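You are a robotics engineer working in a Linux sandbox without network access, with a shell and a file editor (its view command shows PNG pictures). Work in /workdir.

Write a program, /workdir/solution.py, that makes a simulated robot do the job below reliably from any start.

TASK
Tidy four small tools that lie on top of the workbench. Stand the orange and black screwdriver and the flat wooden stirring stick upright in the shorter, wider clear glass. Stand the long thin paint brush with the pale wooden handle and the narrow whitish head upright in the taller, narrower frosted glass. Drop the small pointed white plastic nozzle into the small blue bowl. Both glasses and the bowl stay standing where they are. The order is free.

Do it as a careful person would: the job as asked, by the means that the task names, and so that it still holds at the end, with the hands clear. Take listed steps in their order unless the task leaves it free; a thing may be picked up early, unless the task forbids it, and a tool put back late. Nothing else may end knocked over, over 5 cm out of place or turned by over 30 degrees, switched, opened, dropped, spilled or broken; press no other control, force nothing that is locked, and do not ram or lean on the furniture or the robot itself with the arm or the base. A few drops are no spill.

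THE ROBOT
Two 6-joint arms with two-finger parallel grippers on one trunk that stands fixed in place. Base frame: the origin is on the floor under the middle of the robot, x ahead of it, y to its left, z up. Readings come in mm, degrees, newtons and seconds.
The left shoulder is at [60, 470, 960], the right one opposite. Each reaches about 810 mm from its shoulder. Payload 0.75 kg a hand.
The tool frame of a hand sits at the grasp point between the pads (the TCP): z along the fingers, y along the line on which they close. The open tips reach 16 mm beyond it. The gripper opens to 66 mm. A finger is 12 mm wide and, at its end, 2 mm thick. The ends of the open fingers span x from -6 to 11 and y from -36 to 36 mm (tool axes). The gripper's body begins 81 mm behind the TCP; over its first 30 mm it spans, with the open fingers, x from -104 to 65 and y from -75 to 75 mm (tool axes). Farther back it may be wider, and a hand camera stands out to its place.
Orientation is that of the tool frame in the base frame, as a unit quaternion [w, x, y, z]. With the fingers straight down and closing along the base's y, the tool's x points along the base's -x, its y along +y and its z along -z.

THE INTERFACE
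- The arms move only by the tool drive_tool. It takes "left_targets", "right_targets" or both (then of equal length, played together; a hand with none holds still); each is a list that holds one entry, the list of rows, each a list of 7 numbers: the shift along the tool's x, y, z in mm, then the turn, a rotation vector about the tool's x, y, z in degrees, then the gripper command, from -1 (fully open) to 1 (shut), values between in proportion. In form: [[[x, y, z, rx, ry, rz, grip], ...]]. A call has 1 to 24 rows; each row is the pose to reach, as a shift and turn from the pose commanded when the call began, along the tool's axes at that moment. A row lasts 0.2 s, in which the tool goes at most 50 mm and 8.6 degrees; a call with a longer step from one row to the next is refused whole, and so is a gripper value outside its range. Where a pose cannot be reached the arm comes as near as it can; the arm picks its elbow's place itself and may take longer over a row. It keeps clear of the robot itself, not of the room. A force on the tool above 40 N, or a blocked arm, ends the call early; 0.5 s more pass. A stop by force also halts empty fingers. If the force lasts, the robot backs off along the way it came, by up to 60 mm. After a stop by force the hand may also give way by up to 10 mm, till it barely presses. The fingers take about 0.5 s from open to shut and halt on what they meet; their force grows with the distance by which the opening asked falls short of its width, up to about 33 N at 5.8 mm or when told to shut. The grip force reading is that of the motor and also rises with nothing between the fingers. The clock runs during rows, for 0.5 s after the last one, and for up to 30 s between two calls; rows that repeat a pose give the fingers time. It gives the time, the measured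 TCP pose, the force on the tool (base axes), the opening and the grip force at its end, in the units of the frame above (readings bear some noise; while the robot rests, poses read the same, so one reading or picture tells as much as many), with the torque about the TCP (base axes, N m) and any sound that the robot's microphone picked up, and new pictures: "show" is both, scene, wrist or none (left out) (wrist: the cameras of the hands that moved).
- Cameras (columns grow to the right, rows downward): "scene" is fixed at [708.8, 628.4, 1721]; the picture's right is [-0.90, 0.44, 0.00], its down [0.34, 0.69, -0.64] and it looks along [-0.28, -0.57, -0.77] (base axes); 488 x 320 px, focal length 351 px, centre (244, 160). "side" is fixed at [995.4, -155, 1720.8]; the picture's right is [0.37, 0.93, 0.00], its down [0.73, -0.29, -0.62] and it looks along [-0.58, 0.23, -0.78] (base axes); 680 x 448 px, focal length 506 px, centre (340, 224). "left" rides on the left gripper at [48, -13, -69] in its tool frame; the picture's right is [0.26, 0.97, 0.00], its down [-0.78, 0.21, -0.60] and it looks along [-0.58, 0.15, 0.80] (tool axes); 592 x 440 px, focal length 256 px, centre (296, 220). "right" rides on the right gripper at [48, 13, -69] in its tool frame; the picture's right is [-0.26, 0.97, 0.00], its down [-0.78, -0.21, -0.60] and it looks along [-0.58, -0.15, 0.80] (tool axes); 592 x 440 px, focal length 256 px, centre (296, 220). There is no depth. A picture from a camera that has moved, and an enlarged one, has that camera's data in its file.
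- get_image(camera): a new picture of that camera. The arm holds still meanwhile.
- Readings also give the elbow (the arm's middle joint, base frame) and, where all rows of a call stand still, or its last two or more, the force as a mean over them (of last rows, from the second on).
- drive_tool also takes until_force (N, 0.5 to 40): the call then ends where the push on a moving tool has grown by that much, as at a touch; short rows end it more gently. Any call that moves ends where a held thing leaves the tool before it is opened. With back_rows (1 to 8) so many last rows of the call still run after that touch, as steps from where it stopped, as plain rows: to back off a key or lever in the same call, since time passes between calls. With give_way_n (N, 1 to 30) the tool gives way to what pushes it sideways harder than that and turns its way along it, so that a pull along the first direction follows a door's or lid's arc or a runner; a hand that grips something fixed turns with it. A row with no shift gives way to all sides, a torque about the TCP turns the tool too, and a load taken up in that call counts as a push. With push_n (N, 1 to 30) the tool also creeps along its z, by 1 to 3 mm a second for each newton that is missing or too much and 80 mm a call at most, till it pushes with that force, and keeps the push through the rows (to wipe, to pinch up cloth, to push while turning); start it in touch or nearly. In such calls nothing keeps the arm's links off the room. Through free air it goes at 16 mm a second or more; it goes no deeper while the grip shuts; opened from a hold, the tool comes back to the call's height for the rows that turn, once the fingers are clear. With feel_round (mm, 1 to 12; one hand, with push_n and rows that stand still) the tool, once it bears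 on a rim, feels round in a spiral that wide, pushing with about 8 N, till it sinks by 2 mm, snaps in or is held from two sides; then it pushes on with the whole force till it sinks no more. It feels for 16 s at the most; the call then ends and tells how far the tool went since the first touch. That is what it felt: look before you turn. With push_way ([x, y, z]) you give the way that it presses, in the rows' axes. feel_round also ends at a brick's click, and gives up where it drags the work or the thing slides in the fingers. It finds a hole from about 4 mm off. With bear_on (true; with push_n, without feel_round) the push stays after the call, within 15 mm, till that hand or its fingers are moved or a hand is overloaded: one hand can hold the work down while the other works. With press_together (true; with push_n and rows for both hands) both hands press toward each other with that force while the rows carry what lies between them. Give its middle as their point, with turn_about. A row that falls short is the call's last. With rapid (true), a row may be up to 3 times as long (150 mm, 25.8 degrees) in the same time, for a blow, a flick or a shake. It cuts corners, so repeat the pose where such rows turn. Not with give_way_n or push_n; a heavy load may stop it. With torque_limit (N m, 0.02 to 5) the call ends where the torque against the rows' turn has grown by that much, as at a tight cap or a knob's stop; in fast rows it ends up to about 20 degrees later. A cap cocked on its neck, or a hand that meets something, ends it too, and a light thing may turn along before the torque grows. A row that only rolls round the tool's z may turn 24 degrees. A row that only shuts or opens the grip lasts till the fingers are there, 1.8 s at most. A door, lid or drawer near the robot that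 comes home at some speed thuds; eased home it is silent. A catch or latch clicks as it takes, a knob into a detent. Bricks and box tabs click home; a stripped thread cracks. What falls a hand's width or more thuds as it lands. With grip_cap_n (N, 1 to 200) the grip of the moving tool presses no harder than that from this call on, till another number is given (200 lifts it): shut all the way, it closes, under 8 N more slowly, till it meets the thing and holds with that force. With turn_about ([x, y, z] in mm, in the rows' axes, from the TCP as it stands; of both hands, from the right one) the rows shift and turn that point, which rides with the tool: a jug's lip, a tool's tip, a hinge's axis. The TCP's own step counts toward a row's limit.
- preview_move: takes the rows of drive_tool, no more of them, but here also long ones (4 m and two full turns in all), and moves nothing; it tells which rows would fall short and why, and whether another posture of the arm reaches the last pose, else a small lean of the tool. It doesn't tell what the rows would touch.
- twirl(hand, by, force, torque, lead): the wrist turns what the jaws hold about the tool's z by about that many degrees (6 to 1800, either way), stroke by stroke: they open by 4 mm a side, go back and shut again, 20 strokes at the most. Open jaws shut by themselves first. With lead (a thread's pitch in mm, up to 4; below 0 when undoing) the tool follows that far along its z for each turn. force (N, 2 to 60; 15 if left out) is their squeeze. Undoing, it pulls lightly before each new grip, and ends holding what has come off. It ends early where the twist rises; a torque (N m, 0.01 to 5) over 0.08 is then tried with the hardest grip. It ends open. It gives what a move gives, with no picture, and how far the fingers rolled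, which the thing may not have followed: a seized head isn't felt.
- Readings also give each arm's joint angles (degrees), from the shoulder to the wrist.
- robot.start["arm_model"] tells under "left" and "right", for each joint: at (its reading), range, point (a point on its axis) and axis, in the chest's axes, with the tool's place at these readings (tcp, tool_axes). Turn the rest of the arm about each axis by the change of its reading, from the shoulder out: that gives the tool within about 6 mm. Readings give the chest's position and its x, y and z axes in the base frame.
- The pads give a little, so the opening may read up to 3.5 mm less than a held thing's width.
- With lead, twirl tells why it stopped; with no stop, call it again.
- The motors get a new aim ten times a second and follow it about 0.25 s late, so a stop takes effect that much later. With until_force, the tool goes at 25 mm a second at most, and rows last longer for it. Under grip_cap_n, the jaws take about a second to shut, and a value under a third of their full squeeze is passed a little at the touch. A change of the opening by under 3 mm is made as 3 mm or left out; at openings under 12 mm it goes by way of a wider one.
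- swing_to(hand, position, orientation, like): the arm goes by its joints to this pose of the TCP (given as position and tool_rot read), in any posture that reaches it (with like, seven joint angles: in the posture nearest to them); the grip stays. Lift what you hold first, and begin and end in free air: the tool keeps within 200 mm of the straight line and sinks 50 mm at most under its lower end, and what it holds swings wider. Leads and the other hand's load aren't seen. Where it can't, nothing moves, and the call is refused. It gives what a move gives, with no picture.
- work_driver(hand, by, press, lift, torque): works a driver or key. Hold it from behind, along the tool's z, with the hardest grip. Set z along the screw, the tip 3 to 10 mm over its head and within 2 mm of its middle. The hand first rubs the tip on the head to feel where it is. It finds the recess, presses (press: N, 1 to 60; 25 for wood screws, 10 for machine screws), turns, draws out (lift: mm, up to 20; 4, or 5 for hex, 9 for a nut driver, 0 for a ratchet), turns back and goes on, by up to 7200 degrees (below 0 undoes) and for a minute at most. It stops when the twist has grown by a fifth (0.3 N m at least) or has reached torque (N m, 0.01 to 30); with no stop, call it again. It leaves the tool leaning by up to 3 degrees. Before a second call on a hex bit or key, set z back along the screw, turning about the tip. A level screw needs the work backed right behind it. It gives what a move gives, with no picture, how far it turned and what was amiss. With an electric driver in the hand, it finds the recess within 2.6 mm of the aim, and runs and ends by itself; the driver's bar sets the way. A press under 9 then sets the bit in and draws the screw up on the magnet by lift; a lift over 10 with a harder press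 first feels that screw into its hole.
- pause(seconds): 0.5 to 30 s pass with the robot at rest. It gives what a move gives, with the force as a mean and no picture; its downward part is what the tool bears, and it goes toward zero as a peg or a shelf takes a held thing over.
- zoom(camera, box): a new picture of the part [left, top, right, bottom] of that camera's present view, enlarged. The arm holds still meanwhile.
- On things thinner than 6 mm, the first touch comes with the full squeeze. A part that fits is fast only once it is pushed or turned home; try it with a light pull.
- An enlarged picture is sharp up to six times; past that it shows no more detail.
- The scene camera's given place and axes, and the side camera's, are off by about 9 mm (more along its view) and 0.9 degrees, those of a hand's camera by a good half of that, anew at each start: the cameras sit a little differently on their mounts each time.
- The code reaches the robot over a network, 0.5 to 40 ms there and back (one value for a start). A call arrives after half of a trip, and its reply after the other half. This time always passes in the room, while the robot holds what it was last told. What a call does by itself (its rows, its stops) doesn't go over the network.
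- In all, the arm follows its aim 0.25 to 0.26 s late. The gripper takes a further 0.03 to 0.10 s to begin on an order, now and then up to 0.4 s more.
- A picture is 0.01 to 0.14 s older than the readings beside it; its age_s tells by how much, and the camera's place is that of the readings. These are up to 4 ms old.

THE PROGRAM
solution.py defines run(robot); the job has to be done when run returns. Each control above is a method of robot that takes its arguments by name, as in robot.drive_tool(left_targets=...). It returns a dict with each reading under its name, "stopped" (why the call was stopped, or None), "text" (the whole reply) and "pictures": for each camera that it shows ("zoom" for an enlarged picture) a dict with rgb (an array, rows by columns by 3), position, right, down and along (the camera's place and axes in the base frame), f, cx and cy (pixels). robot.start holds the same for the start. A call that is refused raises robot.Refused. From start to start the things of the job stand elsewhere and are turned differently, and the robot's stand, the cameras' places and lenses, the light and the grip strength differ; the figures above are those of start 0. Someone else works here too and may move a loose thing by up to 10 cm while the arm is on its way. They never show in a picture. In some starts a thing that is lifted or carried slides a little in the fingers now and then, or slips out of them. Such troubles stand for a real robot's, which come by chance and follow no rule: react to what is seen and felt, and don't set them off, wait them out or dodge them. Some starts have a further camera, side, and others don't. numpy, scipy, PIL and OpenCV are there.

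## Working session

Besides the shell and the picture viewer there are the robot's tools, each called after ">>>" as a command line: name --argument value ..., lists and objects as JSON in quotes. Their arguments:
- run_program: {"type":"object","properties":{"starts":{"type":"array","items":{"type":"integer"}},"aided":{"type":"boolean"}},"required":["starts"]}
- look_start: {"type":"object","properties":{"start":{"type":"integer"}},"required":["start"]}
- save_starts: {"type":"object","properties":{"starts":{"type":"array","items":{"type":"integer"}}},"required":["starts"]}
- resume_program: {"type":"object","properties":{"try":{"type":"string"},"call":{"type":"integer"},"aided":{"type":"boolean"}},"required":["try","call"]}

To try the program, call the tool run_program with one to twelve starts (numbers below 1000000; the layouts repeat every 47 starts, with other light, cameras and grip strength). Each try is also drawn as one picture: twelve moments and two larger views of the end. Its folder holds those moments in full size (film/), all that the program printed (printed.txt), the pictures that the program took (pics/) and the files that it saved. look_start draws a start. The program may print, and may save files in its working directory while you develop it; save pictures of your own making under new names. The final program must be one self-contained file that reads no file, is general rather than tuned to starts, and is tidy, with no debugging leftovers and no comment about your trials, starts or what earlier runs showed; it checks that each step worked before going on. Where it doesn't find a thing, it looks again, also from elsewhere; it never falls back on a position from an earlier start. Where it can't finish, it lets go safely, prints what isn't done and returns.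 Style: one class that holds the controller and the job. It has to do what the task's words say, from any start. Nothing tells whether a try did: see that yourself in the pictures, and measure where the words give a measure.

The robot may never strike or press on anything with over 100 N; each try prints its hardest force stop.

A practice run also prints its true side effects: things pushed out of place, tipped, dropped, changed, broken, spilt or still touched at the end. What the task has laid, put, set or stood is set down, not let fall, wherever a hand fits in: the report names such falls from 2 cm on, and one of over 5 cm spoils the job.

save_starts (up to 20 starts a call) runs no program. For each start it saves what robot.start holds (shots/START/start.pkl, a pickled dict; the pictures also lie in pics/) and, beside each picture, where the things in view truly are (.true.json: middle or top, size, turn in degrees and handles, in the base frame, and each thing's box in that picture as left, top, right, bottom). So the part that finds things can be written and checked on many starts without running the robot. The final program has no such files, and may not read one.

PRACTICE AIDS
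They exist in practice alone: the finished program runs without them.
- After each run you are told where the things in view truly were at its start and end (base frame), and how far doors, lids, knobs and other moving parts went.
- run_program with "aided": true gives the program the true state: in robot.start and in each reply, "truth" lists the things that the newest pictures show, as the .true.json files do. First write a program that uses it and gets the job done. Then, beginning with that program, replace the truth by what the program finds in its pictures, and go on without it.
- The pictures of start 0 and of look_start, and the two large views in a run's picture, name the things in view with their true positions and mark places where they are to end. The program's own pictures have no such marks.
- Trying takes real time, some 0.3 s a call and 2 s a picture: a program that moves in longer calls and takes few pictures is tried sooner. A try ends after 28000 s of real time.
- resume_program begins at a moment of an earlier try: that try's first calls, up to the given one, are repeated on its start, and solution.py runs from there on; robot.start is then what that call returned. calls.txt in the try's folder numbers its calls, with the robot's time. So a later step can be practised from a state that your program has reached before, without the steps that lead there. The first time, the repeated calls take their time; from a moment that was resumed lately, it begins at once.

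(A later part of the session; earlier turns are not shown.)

>>> run_program --starts '[19,20,22,23,25,61,62,63,68,103]' --aided true

```text
start 19: the program ran to its end; ended at 395 s after 299 calls; force stops 0; side effects: none; picture: runs/015_start19/film.png
truly, at the start (base frame, mm): sash brush middle [412.0, 354.0, 924.0], turned -173.0 degrees; frosted glass middle [594.0, 316.0, 938.0], turned 127.0 degrees; cross screwdriver middle [378.0, 206.0, 895.0], turned 26.0 degrees; drinking glass middle [442.0, 69.0, 929.0], turned 119.0 degrees; stirring stick middle [428.0, -26.0, 882.0], turned -179.0 degrees; cartridge nozzle middle [462.0, -167.0, 887.0], turned 63.0 degrees; small bowl middle [583.0, -161.0, 902.0], turned 171.0 degrees; cordless driver bit middle [370.0, 412.0, 908.0], turned to -0.5 degrees (shut 0.0, open 360.0); cordless driver direction switch middle [496.0, 398.0, 907.0], slid to 0.0 (shut 0.0, open 14.0)
truly, at the end (base frame, mm): sash brush middle [606.0, 331.0, 1028.0], turned 141.0 degrees; frosted glass middle [594.0, 316.0, 938.0], turned 127.0 degrees; cross screwdriver middle [447.0, 74.0, 993.0], turned 107.0 degrees; drinking glass middle [442.0, 69.0, 929.0], turned 119.0 degrees; stirring stick middle [409.0, 50.0, 1030.0], turned -152.0 degrees; cartridge nozzle middle [564.0, -152.0, 893.0], turned -122.0 degrees; small bowl middle [583.0, -161.0, 902.0], turned 171.0 degrees; cordless driver bit middle [370.0, 412.0, 908.0], turned to -0.5 degrees (shut 0.0, open 360.0); cordless driver trigger middle [447.0, 476.0, 909.0], slid to -0.0 (shut 0.0, open 8.0); cordless driver middle [459.0, 485.0, 909.0], turned -170.0 degrees; battery pack A middle [457.0, 593.0, 911.0], turned -170.0 degrees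; cordless driver direction switch middle [496.0, 398.0, 907.0], slid to 0.0 (shut 0.0, open 14.0); battery pack A latch middle [497.0, 603.0, 911.0], turned to 0.0 degrees (shut 0.0, open 60.0)
truly, parts that move: cordless driver bit turns from 0 (shut) to 360 (open) degrees: -0.5 at the start, -0.5 to -0.5 on the way, -0.5 at the end; cordless driver direction switch slides from 0 (shut) to 14 (open) mm: 0 at the start, 0 to 0 on the way, 0 at the end; cordless driver trigger slides from 0 (shut) to 8 (open) mm: -0 at the start, -0 to -0 on the way, -0 at the end; battery pack A latch turns from 0 (shut) to 60 (open) degrees: 0 at the start, 0 to 0 on the way, 0 at the end; heat gun switch slides from 0 (shut) to 14 (open) mm: 0 at the start, 0 to 0 on the way, 0 at the end
the left hand was stopped: stopped in row 9 (left hand): the held thing left the tool; the commanded pose is now the measured one
the nozzle is in the bowl
the screwdriver is in the clear glass
the stick is in the clear glass
the brush is in the frosted glass

start 20: the program ran to its end; ended at 381 s after 296 calls; force stops 0; side effects: none; picture: runs/015_start20/film.png
truly, at the start (base frame, mm): sash brush middle [411.0, 356.0, 928.0], turned -176.0 degrees; frosted glass middle [623.0, 310.0, 938.0], turned 172.0 degrees; cross screwdriver middle [435.0, 241.0, 895.0], turned -3.0 degrees; drinking glass middle [486.0, 79.0, 929.0], turned 173.0 degrees; stirring stick middle [462.0, -15.0, 882.0], turned -178.0 degrees; cartridge nozzle middle [337.0, -122.0, 887.0], turned -21.0 degrees; small bowl middle [661.0, -128.0, 902.0], turned -102.0 degrees; cordless driver bit middle [370.0, 412.0, 908.0], turned to -0.5 degrees (shut 0.0, open 360.0); cordless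 driver direction switch middle [496.0, 398.0, 907.0], slid to 0.0 (shut 0.0, open 14.0); cordless driver trigger middle [447.0, 476.0, 909.0], slid to -0.0 (shut 0.0, open 8.0); cordless driver middle [459.0, 485.0, 909.0], turned -170.0 degrees
truly, at the end (base frame, mm): sash brush middle [624.0, 330.0, 1027.0], turned 130.0 degrees; frosted glass middle [623.0, 310.0, 938.0], turned 172.0 degrees; cross screwdriver middle [488.0, 81.0, 993.0], turned 179.0 degrees; drinking glass middle [486.0, 79.0, 929.0], turned 174.0 degrees; stirring stick middle [453.0, 61.0, 1030.0], turned -154.0 degrees; cartridge nozzle middle [657.0, -139.0, 891.0], turned -174.0 degrees; small bowl middle [661.0, -128.0, 902.0], turned -102.0 degrees; cordless driver bit middle [370.0, 412.0, 908.0], turned to -0.5 degrees (shut 0.0, open 360.0); cordless driver trigger middle [447.0, 476.0, 909.0], slid to -0.0 (shut 0.0, open 8.0); cordless driver middle [459.0, 485.0, 909.0], turned -170.0 degrees; battery pack A middle [457.0, 593.0, 911.0], turned -170.0 degrees; cordless driver direction switch middle [496.0, 398.0, 907.0], slid to 0.0 (shut 0.0, open 14.0); battery pack A latch middle [497.0, 603.0, 911.0], turned to 0.0 degrees (shut 0.0, open 60.0)
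truly, parts that move: cordless driver bit turns from 0 (shut) to 360 (open) degrees: -0.5 at the start, -0.5 to -0.5 on the way, -0.5 at the end; cordless driver direction switch slides from 0 (shut) to 14 (open) mm: 0 at the start, 0 to 0 on the way, 0 at the end; cordless driver trigger slides from 0 (shut) to 8 (open) mm: -0 at the start, -0 to -0 on the way, -0 at the end; battery pack A latch turns from 0 (shut) to 60 (open) degrees: 0 at the start, 0 to 0 on the way, 0 at the end; heat gun switch slides from 0 (shut) to 14 (open) mm: 0 at the start, 0 to 0 on the way, 0 at the end
looking again for screwdriver
the nozzle is in the bowl
the screwdriver is in the clear glass
the stick is in the clear glass
the brush is in the frosted glass

start 22: the program ran to its end; ended at 518 s after 375 calls; force stops 0; side effects: none; picture: runs/015_start22/film.png
truly, at the start (base frame, mm): sash brush middle [461.0, 293.0, 927.0], turned -155.0 degrees; frosted glass middle [685.0, 231.0, 938.0], turned 15.0 degrees; cross screwdriver middle [480.0, 224.0, 895.0], turned -58.0 degrees; drinking glass middle [603.0, 22.0, 929.0], turned -116.0 degrees; stirring stick middle [520.0, -60.0, 882.0], turned 0.0 degrees; cartridge nozzle middle [413.0, -151.0, 887.0], turned -143.0 degrees; small bowl middle [632.0, -194.0, 902.0], turned 90.0 degrees; cordless driver bit middle [420.0, 362.0, 908.0], turned to -0.5 degrees (shut 0.0, open 360.0); cordless driver direction switch middle [546.0, 348.0, 907.0], slid to 0.0 (shut 0.0, open 14.0); cordless driver trigger middle [497.0, 426.0, 909.0], slid to -0.0 (shut 0.0, open 8.0); cordless driver middle [509.0, 435.0, 909.0], turned -170.0 degrees
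truly, at the end (base frame, mm): sash brush middle [667.0, 223.0, 1027.0], turned 151.0 degrees; frosted glass middle [685.0, 231.0, 938.0], turned 15.0 degrees; cross screwdriver middle [603.0, 22.0, 993.0], turned -168.0 degrees; drinking glass middle [603.0, 22.0, 929.0], turned -116.0 degrees; stirring stick middle [570.0, 5.0, 1030.0], turned 26.0 degrees; cartridge nozzle middle [634.0, -205.0, 888.0], turned 177.0 degrees; small bowl middle [632.0, -194.0, 902.0], turned 90.0 degrees; cordless driver bit middle [420.0, 362.0, 908.0], turned to -0.5 degrees (shut 0.0, open 360.0); cordless driver trigger middle [497.0, 426.0, 909.0], slid to -0.0 (shut 0.0, open 8.0); battery pack A middle [507.0, 543.0, 911.0], turned -170.0 degrees; cordless driver middle [509.0, 435.0, 909.0], turned -170.0 degrees; battery pack A latch middle [547.0, 553.0, 911.0], turned to 0.0 degrees (shut 0.0, open 60.0); cordless driver direction switch middle [546.0, 348.0, 907.0], slid to 0.0 (shut 0.0, open 14.0)
truly, parts that move: cordless driver bit turns from 0 (shut) to 360 (open) degrees: -0.5 at the start, -0.5 to -0.5 on the way, -0.5 at the end; cordless driver direction switch slides from 0 (shut) to 14 (open) mm: 0 at the start, 0 to 0 on the way, 0 at the end; cordless driver trigger slides from 0 (shut) to 8 (open) mm: -0 at the start, -0 to -0 on the way, -0 at the end; battery pack A latch turns from 0 (shut) to 60 (open) degrees: 0 at the start, 0 to 0 on the way, 0 at the end; heat gun switch slides from 0 (shut) to 14 (open) mm: 0 at the start, 0 to 0 on the way, 0 at the end
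looking again for screwdriver
looking again for screwdriver
looking again for screwdriver
looking again for screwdriver
looking again for screwdriver
looking again for screwdriver
looking again for screwdriver
looking again for screwdriver
looking again for screwdriver
looking again for screwdriver
looking again for screwdriver
looking again for screwdriver
the nozzle is in the bowl
the screwdriver is in the clear glass
the stick is in the clear glass
the brush is in the frosted glass

start 23: the program ran to its end; ended at 574 s after 411 calls; force stops 0; side effects: none; picture: runs/015_start23/film.png
truly, at the start (base frame, mm): sash brush middle [409.0, 360.0, 922.0], turned -178.0 degrees; frosted glass middle [553.0, 336.0, 938.0], turned 105.0 degrees; cross screwdriver middle [418.0, 191.0, 895.0], turned 152.0 degrees; drinking glass middle [594.0, 125.0, 929.0], turned -150.0 degrees; stirring stick middle [470.0, -10.0, 882.0], turned 0.0 degrees; cartridge nozzle middle [396.0, -99.0, 887.0], turned -81.0 degrees; small bowl middle [562.0, -126.0, 902.0], turned -4.0 degrees; cordless driver bit middle [370.0, 412.0, 908.0], turned to -0.5 degrees (shut 0.0, open 360.0); cordless driver direction switch middle [496.0, 398.0, 907.0], slid to 0.0 (shut 0.0, open 14.0); cordless driver trigger middle [447.0, 476.0, 909.0], slid to -0.0 (shut 0.0, open 8.0); cordless driver middle [459.0, 485.0, 909.0], turned -170.0 degrees
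truly, at the end (base frame, mm): sash brush middle [536.0, 345.0, 1028.0], turned 116.0 degrees; frosted glass middle [553.0, 336.0, 938.0], turned 105.0 degrees; cross screwdriver middle [599.0, 127.0, 993.0], turned -173.0 degrees; drinking glass middle [594.0, 125.0, 929.0], turned -150.0 degrees; stirring stick middle [569.0, 148.0, 1031.0], turned -44.0 degrees; cartridge nozzle middle [560.0, -141.0, 889.0], turned -162.0 degrees; small bowl middle [562.0, -126.0, 902.0], turned -4.0 degrees; cordless driver bit middle [370.0, 412.0, 908.0], turned to -0.5 degrees (shut 0.0, open 360.0); cordless driver trigger middle [447.0, 476.0, 909.0], slid to -0.0 (shut 0.0, open 8.0); cordless driver middle [459.0, 485.0, 909.0], turned -170.0 degrees; battery pack A middle [457.0, 593.0, 911.0], turned -170.0 degrees; cordless driver direction switch middle [496.0, 398.0, 907.0], slid to 0.0 (shut 0.0, open 14.0); battery pack A latch middle [497.0, 603.0, 911.0], turned to 0.0 degrees (shut 0.0, open 60.0)
truly, parts that move: cordless driver bit turns from 0 (shut) to 360 (open) degrees: -0.5 at the start, -0.5 to -0.5 on the way, -0.5 at the end; cordless driver direction switch slides from 0 (shut) to 14 (open) mm: 0 at the start, 0 to 0 on the way, 0 at the end; cordless driver trigger slides from 0 (shut) to 8 (open) mm: -0 at the start, -0 to -0 on the way, -0 at the end; battery pack A latch turns from 0 (shut) to 60 (open) degrees: 0 at the start, 0 to 0 on the way, 0 at the end; heat gun switch slides from 0 (shut) to 14 (open) mm: 0 at the start, 0 to 0 on the way, 0 at the end
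looking again for clear glass
looking again for clear glass
looking again for clear glass
looking again for clear glass
looking again for clear glass
looking again for clear glass
the left hand was stopped: stopped in row 7 (left hand): the held thing left the tool; the commanded pose is now the measured one
the stick has been moved
looking again for stick
the left hand was stopped: stopped in row 9 (left hand): the held thing left the tool; the commanded pose is now the measured one
the nozzle is in the bowl
the screwdriver is in the clear glass
the stick is in the clear glass
the brush is in the frosted glass

start 25: the program ran to its end; ended at 421 s after 338 calls; force stops 0; side effects: none; picture: runs/015_start25/film.png
truly, at the start (base frame, mm): sash brush middle [409.0, 410.0, 922.0], turned -178.0 degrees; frosted glass middle [500.0, 304.0, 938.0], turned -100.0 degrees; cross screwdriver middle [590.0, 174.0, 895.0], turned 85.0 degrees; drinking glass middle [425.0, 111.0, 929.0], turned 164.0 degrees; stirring stick middle [470.0, 40.0, 882.0], turned 0.0 degrees; cartridge nozzle middle [343.0, -30.0, 887.0], turned -135.0 degrees; small bowl middle [536.0, -91.0, 902.0], turned -26.0 degrees; cordless driver bit middle [370.0, 462.0, 908.0], turned to -0.5 degrees (shut 0.0, open 360.0); cordless driver direction switch middle [496.0, 448.0, 907.0], slid to 0.0 (shut 0.0, open 14.0)
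truly, at the end (base frame, mm): sash brush middle [482.0, 312.0, 1028.0], turned 126.0 degrees; frosted glass middle [500.0, 304.0, 938.0], turned -100.0 degrees; cross screwdriver middle [444.0, 122.0, 993.0], turned 39.0 degrees; drinking glass middle [425.0, 111.0, 929.0], turned 165.0 degrees; stirring stick middle [386.0, 102.0, 1029.0], turned 13.0 degrees; cartridge nozzle middle [526.0, -92.0, 892.0], turned -139.0 degrees; small bowl middle [536.0, -91.0, 902.0], turned -26.0 degrees; cordless driver bit middle [370.0, 462.0, 908.0], turned to -0.5 degrees (shut 0.0, open 360.0); cordless driver trigger middle [447.0, 526.0, 909.0], slid to -0.0 (shut 0.0, open 8.0); cordless driver middle [459.0, 535.0, 909.0], turned -170.0 degrees; cordless driver direction switch middle [496.0, 448.0, 907.0], slid to 0.0 (shut 0.0, open 14.0); battery pack A middle [457.0, 643.0, 911.0], turned -170.0 degrees
truly, parts that move: cordless driver bit turns from 0 (shut) to 360 (open) degrees: -0.5 at the start, -0.5 to -0.5 on the way, -0.5 at the end; cordless driver direction switch slides from 0 (shut) to 14 (open) mm: 0 at the start, 0 to 0 on the way, 0 at the end; cordless driver trigger slides from 0 (shut) to 8 (open) mm: -0 at the start, -0 to -0 on the way, -0 at the end; heat gun switch slides from 0 (shut) to 14 (open) mm: 0 at the start, 0 to 0 on the way, 0 at the end; battery pack A latch turns from 0 (shut) to 60 (open) degrees: 0 at the start, 0 to 0 on the way, 0 at the end
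the screwdriver has been moved
the left hand finds no way to put the screwdriver away
the nozzle is in the bowl
the screwdriver is in the clear glass
the stick is in the clear glass
the brush is in the frosted glass

start 61: the program ran to its end; ended at 338 s after 303 calls; force stops 0; side effects: none; picture: runs/015_start61/film.png
truly, at the start (base frame, mm): sash brush middle [459.0, 360.0, 922.0], turned -178.0 degrees; frosted glass middle [608.0, 343.0, 938.0], turned -89.0 degrees; cross screwdriver middle [401.0, 137.0, 895.0], turned 96.0 degrees; drinking glass middle [518.0, 70.0, 929.0], turned 124.0 degrees; stirring stick middle [520.0, -10.0, 882.0], turned 0.0 degrees; cartridge nozzle middle [377.0, -164.0, 887.0], turned -140.0 degrees; small bowl middle [652.0, -142.0, 902.0], turned -79.0 degrees; cordless driver bit middle [420.0, 412.0, 908.0], turned to -0.5 degrees (shut 0.0, open 360.0); cordless driver direction switch middle [546.0, 398.0, 907.0], slid to 0.0 (shut 0.0, open 14.0); cordless driver trigger middle [497.0, 476.0, 909.0], slid to -0.0 (shut 0.0, open 8.0); cordless driver middle [509.0, 485.0, 909.0], turned -170.0 degrees
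truly, at the end (base frame, mm): sash brush middle [616.0, 361.0, 1027.0], turned 121.0 degrees; frosted glass middle [608.0, 343.0, 938.0], turned -89.0 degrees; cross screwdriver middle [519.0, 68.0, 993.0], turned 180.0 degrees; drinking glass middle [518.0, 70.0, 929.0], turned 124.0 degrees; stirring stick middle [484.0, 88.0, 1030.0], turned -29.0 degrees; cartridge nozzle middle [651.0, -154.0, 888.0], turned -155.0 degrees; small bowl middle [652.0, -142.0, 902.0], turned -79.0 degrees; cordless driver bit middle [420.0, 412.0, 908.0], turned to -0.5 degrees (shut 0.0, open 360.0); cordless driver trigger middle [497.0, 476.0, 909.0], slid to -0.0 (shut 0.0, open 8.0); cordless driver middle [509.0, 485.0, 909.0], turned -170.0 degrees; battery pack A middle [507.0, 593.0, 911.0], turned -170.0 degrees; cordless driver direction switch middle [546.0, 398.0, 907.0], slid to 0.0 (shut 0.0, open 14.0); battery pack A latch middle [547.0, 603.0, 911.0], turned to 0.0 degrees (shut 0.0, open 60.0)
truly, parts that move: cordless driver bit turns from 0 (shut) to 360 (open) degrees: -0.5 at the start, -0.5 to -0.5 on the way, -0.5 at the end; cordless driver direction switch slides from 0 (shut) to 14 (open) mm: 0 at the start, 0 to 0 on the way, 0 at the end; cordless driver trigger slides from 0 (shut) to 8 (open) mm: -0 at the start, -0 to -0 on the way, -0 at the end; battery pack A latch turns from 0 (shut) to 60 (open) degrees: 0 at the start, 0 to 0 on the way, 0 at the end; heat gun switch slides from 0 (shut) to 14 (open) mm: 0 at the start, 0 to 0 on the way, 0 at the end
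the nozzle is in the bowl
the screwdriver is in the clear glass
the stick is in the clear glass
the brush is in the frosted glass

start 62: the program ran to its end; ended at 343 s after 295 calls; force stops 0; side effects: none; picture: runs/015_start62/film.png
truly, at the start (base frame, mm): sash brush middle [459.0, 310.0, 922.0], turned -178.0 degrees; frosted glass middle [571.0, 283.0, 938.0], turned 31.0 degrees; cross screwdriver middle [389.0, 143.0, 895.0], turned 87.0 degrees; drinking glass middle [642.0, 49.0, 929.0], turned 141.0 degrees; stirring stick middle [453.0, -45.0, 882.0], turned 174.0 degrees; cartridge nozzle middle [462.0, -108.0, 887.0], turned 169.0 degrees; small bowl middle [624.0, -201.0, 902.0], turned 108.0 degrees; cordless driver bit middle [420.0, 362.0, 908.0], turned to -0.5 degrees (shut 0.0, open 360.0); cordless driver direction switch middle [546.0, 348.0, 907.0], slid to 0.0 (shut 0.0, open 14.0); cordless driver trigger middle [497.0, 426.0, 909.0], slid to -0.0 (shut 0.0, open 8.0); cordless driver middle [509.0, 435.0, 909.0], turned -170.0 degrees
truly, at the end (base frame, mm): sash brush middle [565.0, 301.0, 1028.0], turned 25.0 degrees; frosted glass middle [571.0, 283.0, 938.0], turned 31.0 degrees; cross screwdriver middle [643.0, 50.0, 993.0], turned 168.0 degrees; drinking glass middle [642.0, 49.0, 929.0], turned 141.0 degrees; stirring stick middle [604.0, 61.0, 1029.0], turned 164.0 degrees; cartridge nozzle middle [619.0, -183.0, 889.0], turned -175.0 degrees; small bowl middle [624.0, -201.0, 902.0], turned 108.0 degrees; cordless driver bit middle [420.0, 362.0, 908.0], turned to -0.5 degrees (shut 0.0, open 360.0); cordless driver trigger middle [497.0, 426.0, 909.0], slid to -0.0 (shut 0.0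, open 8.0); battery pack A middle [507.0, 543.0, 911.0], turned -170.0 degrees; cordless driver middle [509.0, 435.0, 909.0], turned -170.0 degrees; battery pack A latch middle [547.0, 553.0, 911.0], turned to 0.0 degrees (shut 0.0, open 60.0); cordless driver direction switch middle [546.0, 348.0, 907.0], slid to 0.0 (shut 0.0, open 14.0)
truly, parts that move: cordless driver bit turns from 0 (shut) to 360 (open) degrees: -0.5 at the start, -0.5 to -0.5 on the way, -0.5 at the end; cordless driver direction switch slides from 0 (shut) to 14 (open) mm: 0 at the start, 0 to 0 on the way, 0 at the end; cordless driver trigger slides from 0 (shut) to 8 (open) mm: -0 at the start, -0 to -0 on the way, -0 at the end; battery pack A latch turns from 0 (shut) to 60 (open) degrees: 0 at the start, 0 to 0 on the way, 0 at the end; heat gun switch slides from 0 (shut) to 14 (open) mm: 0 at the start, 0 to 0 on the way, 0 at the end
the nozzle is in the bowl
the screwdriver is in the clear glass
the stick is in the clear glass
the brush is in the frosted glass

start 63: the program ran to its end; ended at 482 s after 411 calls; force stops 0; side effects: none; picture: runs/015_start63/film.png
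truly, at the start (base frame, mm): sash brush middle [409.0, 360.0, 922.0], turned -178.0 degrees; frosted glass middle [629.0, 310.0, 938.0], turned -63.0 degrees; cross screwdriver middle [515.0, 158.0, 895.0], turned 170.0 degrees; drinking glass middle [466.0, 64.0, 929.0], turned -176.0 degrees; stirring stick middle [470.0, -10.0, 882.0], turned 0.0 degrees; cartridge nozzle middle [372.0, -54.0, 887.0], turned 20.0 degrees; small bowl middle [558.0, -126.0, 902.0], turned 111.0 degrees; cordless driver bit middle [370.0, 412.0, 908.0], turned to -0.5 degrees (shut 0.0, open 360.0); cordless driver direction switch middle [496.0, 398.0, 907.0], slid to 0.0 (shut 0.0, open 14.0); cordless driver trigger middle [447.0, 476.0, 909.0], slid to -0.0 (shut 0.0, open 8.0); cordless driver middle [459.0, 485.0, 909.0], turned -170.0 degrees
truly, at the end (base frame, mm): sash brush middle [618.0, 326.0, 1027.0], turned 127.0 degrees; frosted glass middle [629.0, 310.0, 938.0], turned -63.0 degrees; cross screwdriver middle [468.0, 62.0, 993.0], turned -178.0 degrees; drinking glass middle [466.0, 64.0, 929.0], turned -176.0 degrees; stirring stick middle [426.0, 64.0, 1029.0], turned 0.0 degrees; cartridge nozzle middle [543.0, -121.0, 889.0], turned -110.0 degrees; small bowl middle [558.0, -126.0, 902.0], turned 111.0 degrees; cordless driver bit middle [370.0, 412.0, 908.0], turned to -0.5 degrees (shut 0.0, open 360.0); cordless driver trigger middle [447.0, 476.0, 909.0], slid to -0.0 (shut 0.0, open 8.0); cordless driver middle [459.0, 485.0, 909.0], turned -170.0 degrees; battery pack A middle [457.0, 593.0, 911.0], turned -170.0 degrees; cordless driver direction switch middle [496.0, 398.0, 907.0], slid to 0.0 (shut 0.0, open 14.0); battery pack A latch middle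 [497.0, 603.0, 911.0], turned to 0.0 degrees (shut 0.0, open 60.0)
truly, parts that move: cordless driver bit turns from 0 (shut) to 360 (open) degrees: -0.5 at the start, -0.5 to -0.5 on the way, -0.5 at the end; cordless driver direction switch slides from 0 (shut) to 14 (open) mm: 0 at the start, 0 to 0 on the way, 0 at the end; cordless driver trigger slides from 0 (shut) to 8 (open) mm: -0 at the start, -0 to -0 on the way, -0 at the end; battery pack A latch turns from 0 (shut) to 60 (open) degrees: 0 at the start, 0 to 0 on the way, 0 at the end; heat gun switch slides from 0 (shut) to 14 (open) mm: 0 at the start, 0 to 0 on the way, 0 at the end
the nozzle has been moved
the left hand was stopped: stopped in row 4 (left hand): the held thing left the tool; the commanded pose is now the measured one
the left hand was stopped: stopped in row 8 (left hand): the held thing left the tool; the commanded pose is now the measured one
the nozzle is in the bowl
the screwdriver is in the clear glass
the stick is in the clear glass
the brush is in the frosted glass

start 68: the program ran to its end; ended at 675 s after 460 calls; force stops 0; side effects: none; picture: runs/015_start68/film.png
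truly, at the start (base frame, mm): sash brush middle [409.0, 360.0, 922.0], turned -178.0 degrees; frosted glass middle [477.0, 244.0, 938.0], turned 20.0 degrees; cross screwdriver middle [470.0, 150.0, 895.0], turned 0.0 degrees; drinking glass middle [548.0, 67.0, 929.0], turned -42.0 degrees; stirring stick middle [374.0, -15.0, 882.0], turned -177.0 degrees; cartridge nozzle middle [405.0, -168.0, 887.0], turned 74.0 degrees; small bowl middle [669.0, -152.0, 902.0], turned -59.0 degrees; cordless driver bit middle [370.0, 412.0, 908.0], turned to -0.5 degrees (shut 0.0, open 360.0); cordless driver direction switch middle [496.0, 398.0, 907.0], slid to 0.0 (shut 0.0, open 14.0)
truly, at the end (base frame, mm): sash brush middle [460.0, 254.0, 1027.0], turned 110.0 degrees; frosted glass middle [477.0, 244.0, 938.0], turned 20.0 degrees; cross screwdriver middle [554.0, 87.0, 993.0], turned 80.0 degrees; drinking glass middle [548.0, 67.0, 929.0], turned -42.0 degrees; stirring stick middle [534.0, 30.0, 1029.0], turned -111.0 degrees; cartridge nozzle middle [405.0, -168.0, 887.0], turned 74.0 degrees; small bowl middle [669.0, -152.0, 902.0], turned -59.0 degrees; cordless driver bit middle [370.0, 412.0, 908.0], turned to -0.5 degrees (shut 0.0, open 360.0); cordless driver trigger middle [447.0, 476.0, 909.0], slid to -0.0 (shut 0.0, open 8.0); cordless driver middle [459.0, 485.0, 909.0], turned -170.0 degrees; battery pack A middle [457.0, 593.0, 911.0], turned -170.0 degrees; cordless driver direction switch middle [496.0, 398.0, 907.0], slid to 0.0 (shut 0.0, open 14.0); battery pack A latch middle [497.0, 603.0, 911.0], turned to 0.0 degrees (shut 0.0, open 60.0)
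truly, parts that move: cordless driver bit turns from 0 (shut) to 360 (open) degrees: -0.5 at the start, -0.5 to -0.5 on the way, -0.5 at the end; cordless driver direction switch slides from 0 (shut) to 14 (open) mm: 0 at the start, 0 to 0 on the way, 0 at the end; cordless driver trigger slides from 0 (shut) to 8 (open) mm: -0 at the start, -0 to -0 on the way, -0 at the end; battery pack A latch turns from 0 (shut) to 60 (open) degrees: 0 at the start, 0 to 0 on the way, 0 at the end; heat gun switch slides from 0 (shut) to 14 (open) mm: 0 at the start, 0 to 0 on the way, 0 at the end
looking again for stick, nozzle
looking again for stick, nozzle
looking again for stick, nozzle
looking again for stick, nozzle
looking again for stick, nozzle
looking again for nozzle
looking again for nozzle
looking again for nozzle
looking again for nozzle
looking again for nozzle
looking again for nozzle
looking again for nozzle
the stick has been moved
looking again for stick, nozzle
looking again for nozzle
looking again for nozzle
looking again for nozzle
looking again for nozzle
looking again for nozzle
looking again for nozzle
looking again for nozzle
looking again for nozzle
looking again for nozzle
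looking again for nozzle
looking again for nozzle
looking again for nozzle
looking again for nozzle
looking again for nozzle
looking again for nozzle
looking again for nozzle
looking again for nozzle
looking again for nozzle
looking again for nozzle
looking again for nozzle
looking again for nozzle
looking again for nozzle
looking again for nozzle
looking again for nozzle
looking again for nozzle
looking again for nozzle
looking again for nozzle
looking again for nozzle
looking again for nozzle
looking again for nozzle
looking again for nozzle
not done: the nozzle
the screwdriver is in the clear glass
the stick is in the clear glass
the brush is in the frosted glass

start 103: the program ran to its end; ended at 332 s after 287 calls; force stops 0; side effects: none; picture: runs/015_start103/film.png
truly, at the start (base frame, mm): sash brush middle [409.0, 407.0, 929.0], turned -180.0 degrees; frosted glass middle [589.0, 284.0, 938.0], turned 88.0 degrees; cross screwdriver middle [330.0, 247.0, 895.0], turned -170.0 degrees; drinking glass middle [407.0, 120.0, 929.0], turned -159.0 degrees; stirring stick middle [563.0, -31.0, 882.0], turned -96.0 degrees; cartridge nozzle middle [292.0, 19.0, 887.0], turned 84.0 degrees; small bowl middle [689.0, -79.0, 902.0], turned -104.0 degrees; cordless driver bit middle [370.0, 462.0, 908.0], turned to -0.5 degrees (shut 0.0, open 360.0); cordless driver direction switch middle [496.0, 448.0, 907.0], slid to 0.0 (shut 0.0, open 14.0); cordless driver trigger middle [447.0, 526.0, 909.0], slid to -0.0 (shut 0.0, open 8.0); cordless driver middle [459.0, 535.0, 909.0], turned -170.0 degrees
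truly, at the end (base frame, mm): sash brush middle [599.0, 301.0, 1027.0], turned 21.0 degrees; frosted glass middle [589.0, 284.0, 938.0], turned 88.0 degrees; cross screwdriver middle [405.0, 141.0, 992.0], turned 110.0 degrees; drinking glass middle [407.0, 120.0, 929.0], turned -159.0 degrees; stirring stick middle [380.0, 94.0, 1030.0], turned -138.0 degrees; cartridge nozzle middle [679.0, -93.0, 888.0], turned 145.0 degrees; small bowl middle [689.0, -79.0, 902.0], turned -104.0 degrees; cordless driver bit middle [370.0, 462.0, 908.0], turned to -0.5 degrees (shut 0.0, open 360.0); cordless driver trigger middle [447.0, 526.0, 909.0], slid to -0.0 (shut 0.0, open 8.0); cordless driver middle [459.0, 535.0, 909.0], turned -170.0 degrees; cordless driver direction switch middle [496.0, 448.0, 907.0], slid to 0.0 (shut 0.0, open 14.0); battery pack A middle [457.0, 643.0, 911.0], turned -170.0 degrees; battery pack A latch middle [497.0, 653.0, 911.0], turned to 0.0 degrees (shut 0.0, open 60.0)
truly, parts that move: cordless driver bit turns from 0 (shut) to 360 (open) degrees: -0.5 at the start, -0.5 to -0.5 on the way, -0.5 at the end; cordless driver direction switch slides from 0 (shut) to 14 (open) mm: 0 at the start, 0 to 0 on the way, 0 at the end; cordless driver trigger slides from 0 (shut) to 8 (open) mm: -0 at the start, -0 to -0 on the way, -0 at the end; battery pack A latch turns from 0 (shut) to 60 (open) degrees: 0 at the start, 0 to 0 on the way, 0 at the end; heat gun switch slides from 0 (shut) to 14 (open) mm: 0 at the start, 0 to 0 on the way, 0 at the end
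the nozzle is in the bowl
the screwdriver is in the clear glass
the stick is in the clear glass
the brush is in the frosted glass
```

```bash
cd /workdir && ls && ls dev dev/src && wc -l dev/src/*.py && python dev/sum.py 015
```

```text
dev
pics
runs
shots
solution.py
start0
dev:
a.png
b.png
build.sh
c.png
common.py
devtail.py
ed.py
kin0.py
log.sh
meas.pkl
probe2.py
probe3.py
probe4.py
probe5.py
probebase.py
reg0.py
scene0.png
side0.png
side1.png
side2.png
src
src_v1
src_v2
sum.py
t_bench.py
t_det.py
t_force.py
t_glass.py
t_hold.py
t_hull.py
t_load.py
t_meas.py
t_meas2.py
t_mount.py
t_ov.py
t_ov2.py
t_plan.py
t_plan0.py
t_prof.py
t_reg.py
t_reg2.py
t_show.py
t_stat.py
t_tip.py
t_watch.py
views0.pkl

dev/src:
10_geometry.py
20_cameras.py
30_things.py
40_planning.py
50_control.py
  168 dev/src/10_geometry.py
  235 dev/src/20_cameras.py
  366 dev/src/30_things.py
  173 dev/src/40_planning.py
  683 dev/src/50_control.py
 1625 total
 19 held err/q br2/0.50 no7/0.19 sc4/0.67 st2/0.63 views 3 | first bo83 fr58 cl67 br71 sc61 st73 no80 | in br51 no81 sc66 st73 | F30 noalign 0
 20 held err/q br4/0.53 no3/0.17 sc4/0.56 st4/0.59 views 2 | first bo82 fr48 cl64 br69 st71 no86 sc47 | in br55 no60 sc65 st70 | F32 noalign 2
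 22 held err/q br10/0.35 no2/0.29 sc4/0.51 st4/0.55 views 2 | first bo83 fr41 cl70 br72 st74 no89 sc69 | in br43 no68 sc37 st60 | F30 noalign 1
 23 held err/q br2/0.47 no8/0.40 sc3/0.62 st10/0.55 views 2 | first bo83 fr40 br67 sc60 st68 no84 cl43 | in br49 no61 sc50 st59 | F33 noalign 3
 25 held err/q br2/0.50 no5/0.37 sc7/0.47 st3/0.58 views 2 | first bo85 fr59 cl64 br73 sc67 st64 no85 | in br39 no62 sc58 st55 | F34 noalign 5
 61 held err/q br3/0.45 no3/0.18 sc3/0.60 st4/0.50 views 2 | first bo85 fr55 cl63 br71 sc75 st68 no80 | in br66 no67 sc50 st50 | F26 noalign 2
 62 held err/q br1/0.47 no1/0.25 sc3/0.57 st2/0.47 views 3 | first bo85 fr55 cl68 br72 sc75 st76 no88 | in br56 no67 sc59 st49 | F31 noalign 0
 63 held err/q br2/0.49 no6/0.22 sc4/0.61 st2/0.57 views 3 | first bo82 fr51 cl61 br73 sc74 st72 no90 | in br43 no55 sc55 st65 | F26 noalign 3
 68 held err/q br1/0.40 sc4/0.54 st2/0.60 views 2 | first bo86 fr57 cl59 br70 sc56 st68 | in br40 sc50 st58 | F33 noalign 4
103 held err/q br4/0.51 no4/0.48 sc4/0.68 st6/0.55 views 3 | first bo85 fr56 cl65 br71 sc64 st76 no86 | in br48 no66 sc49 st60 | F31 noalign 0
```

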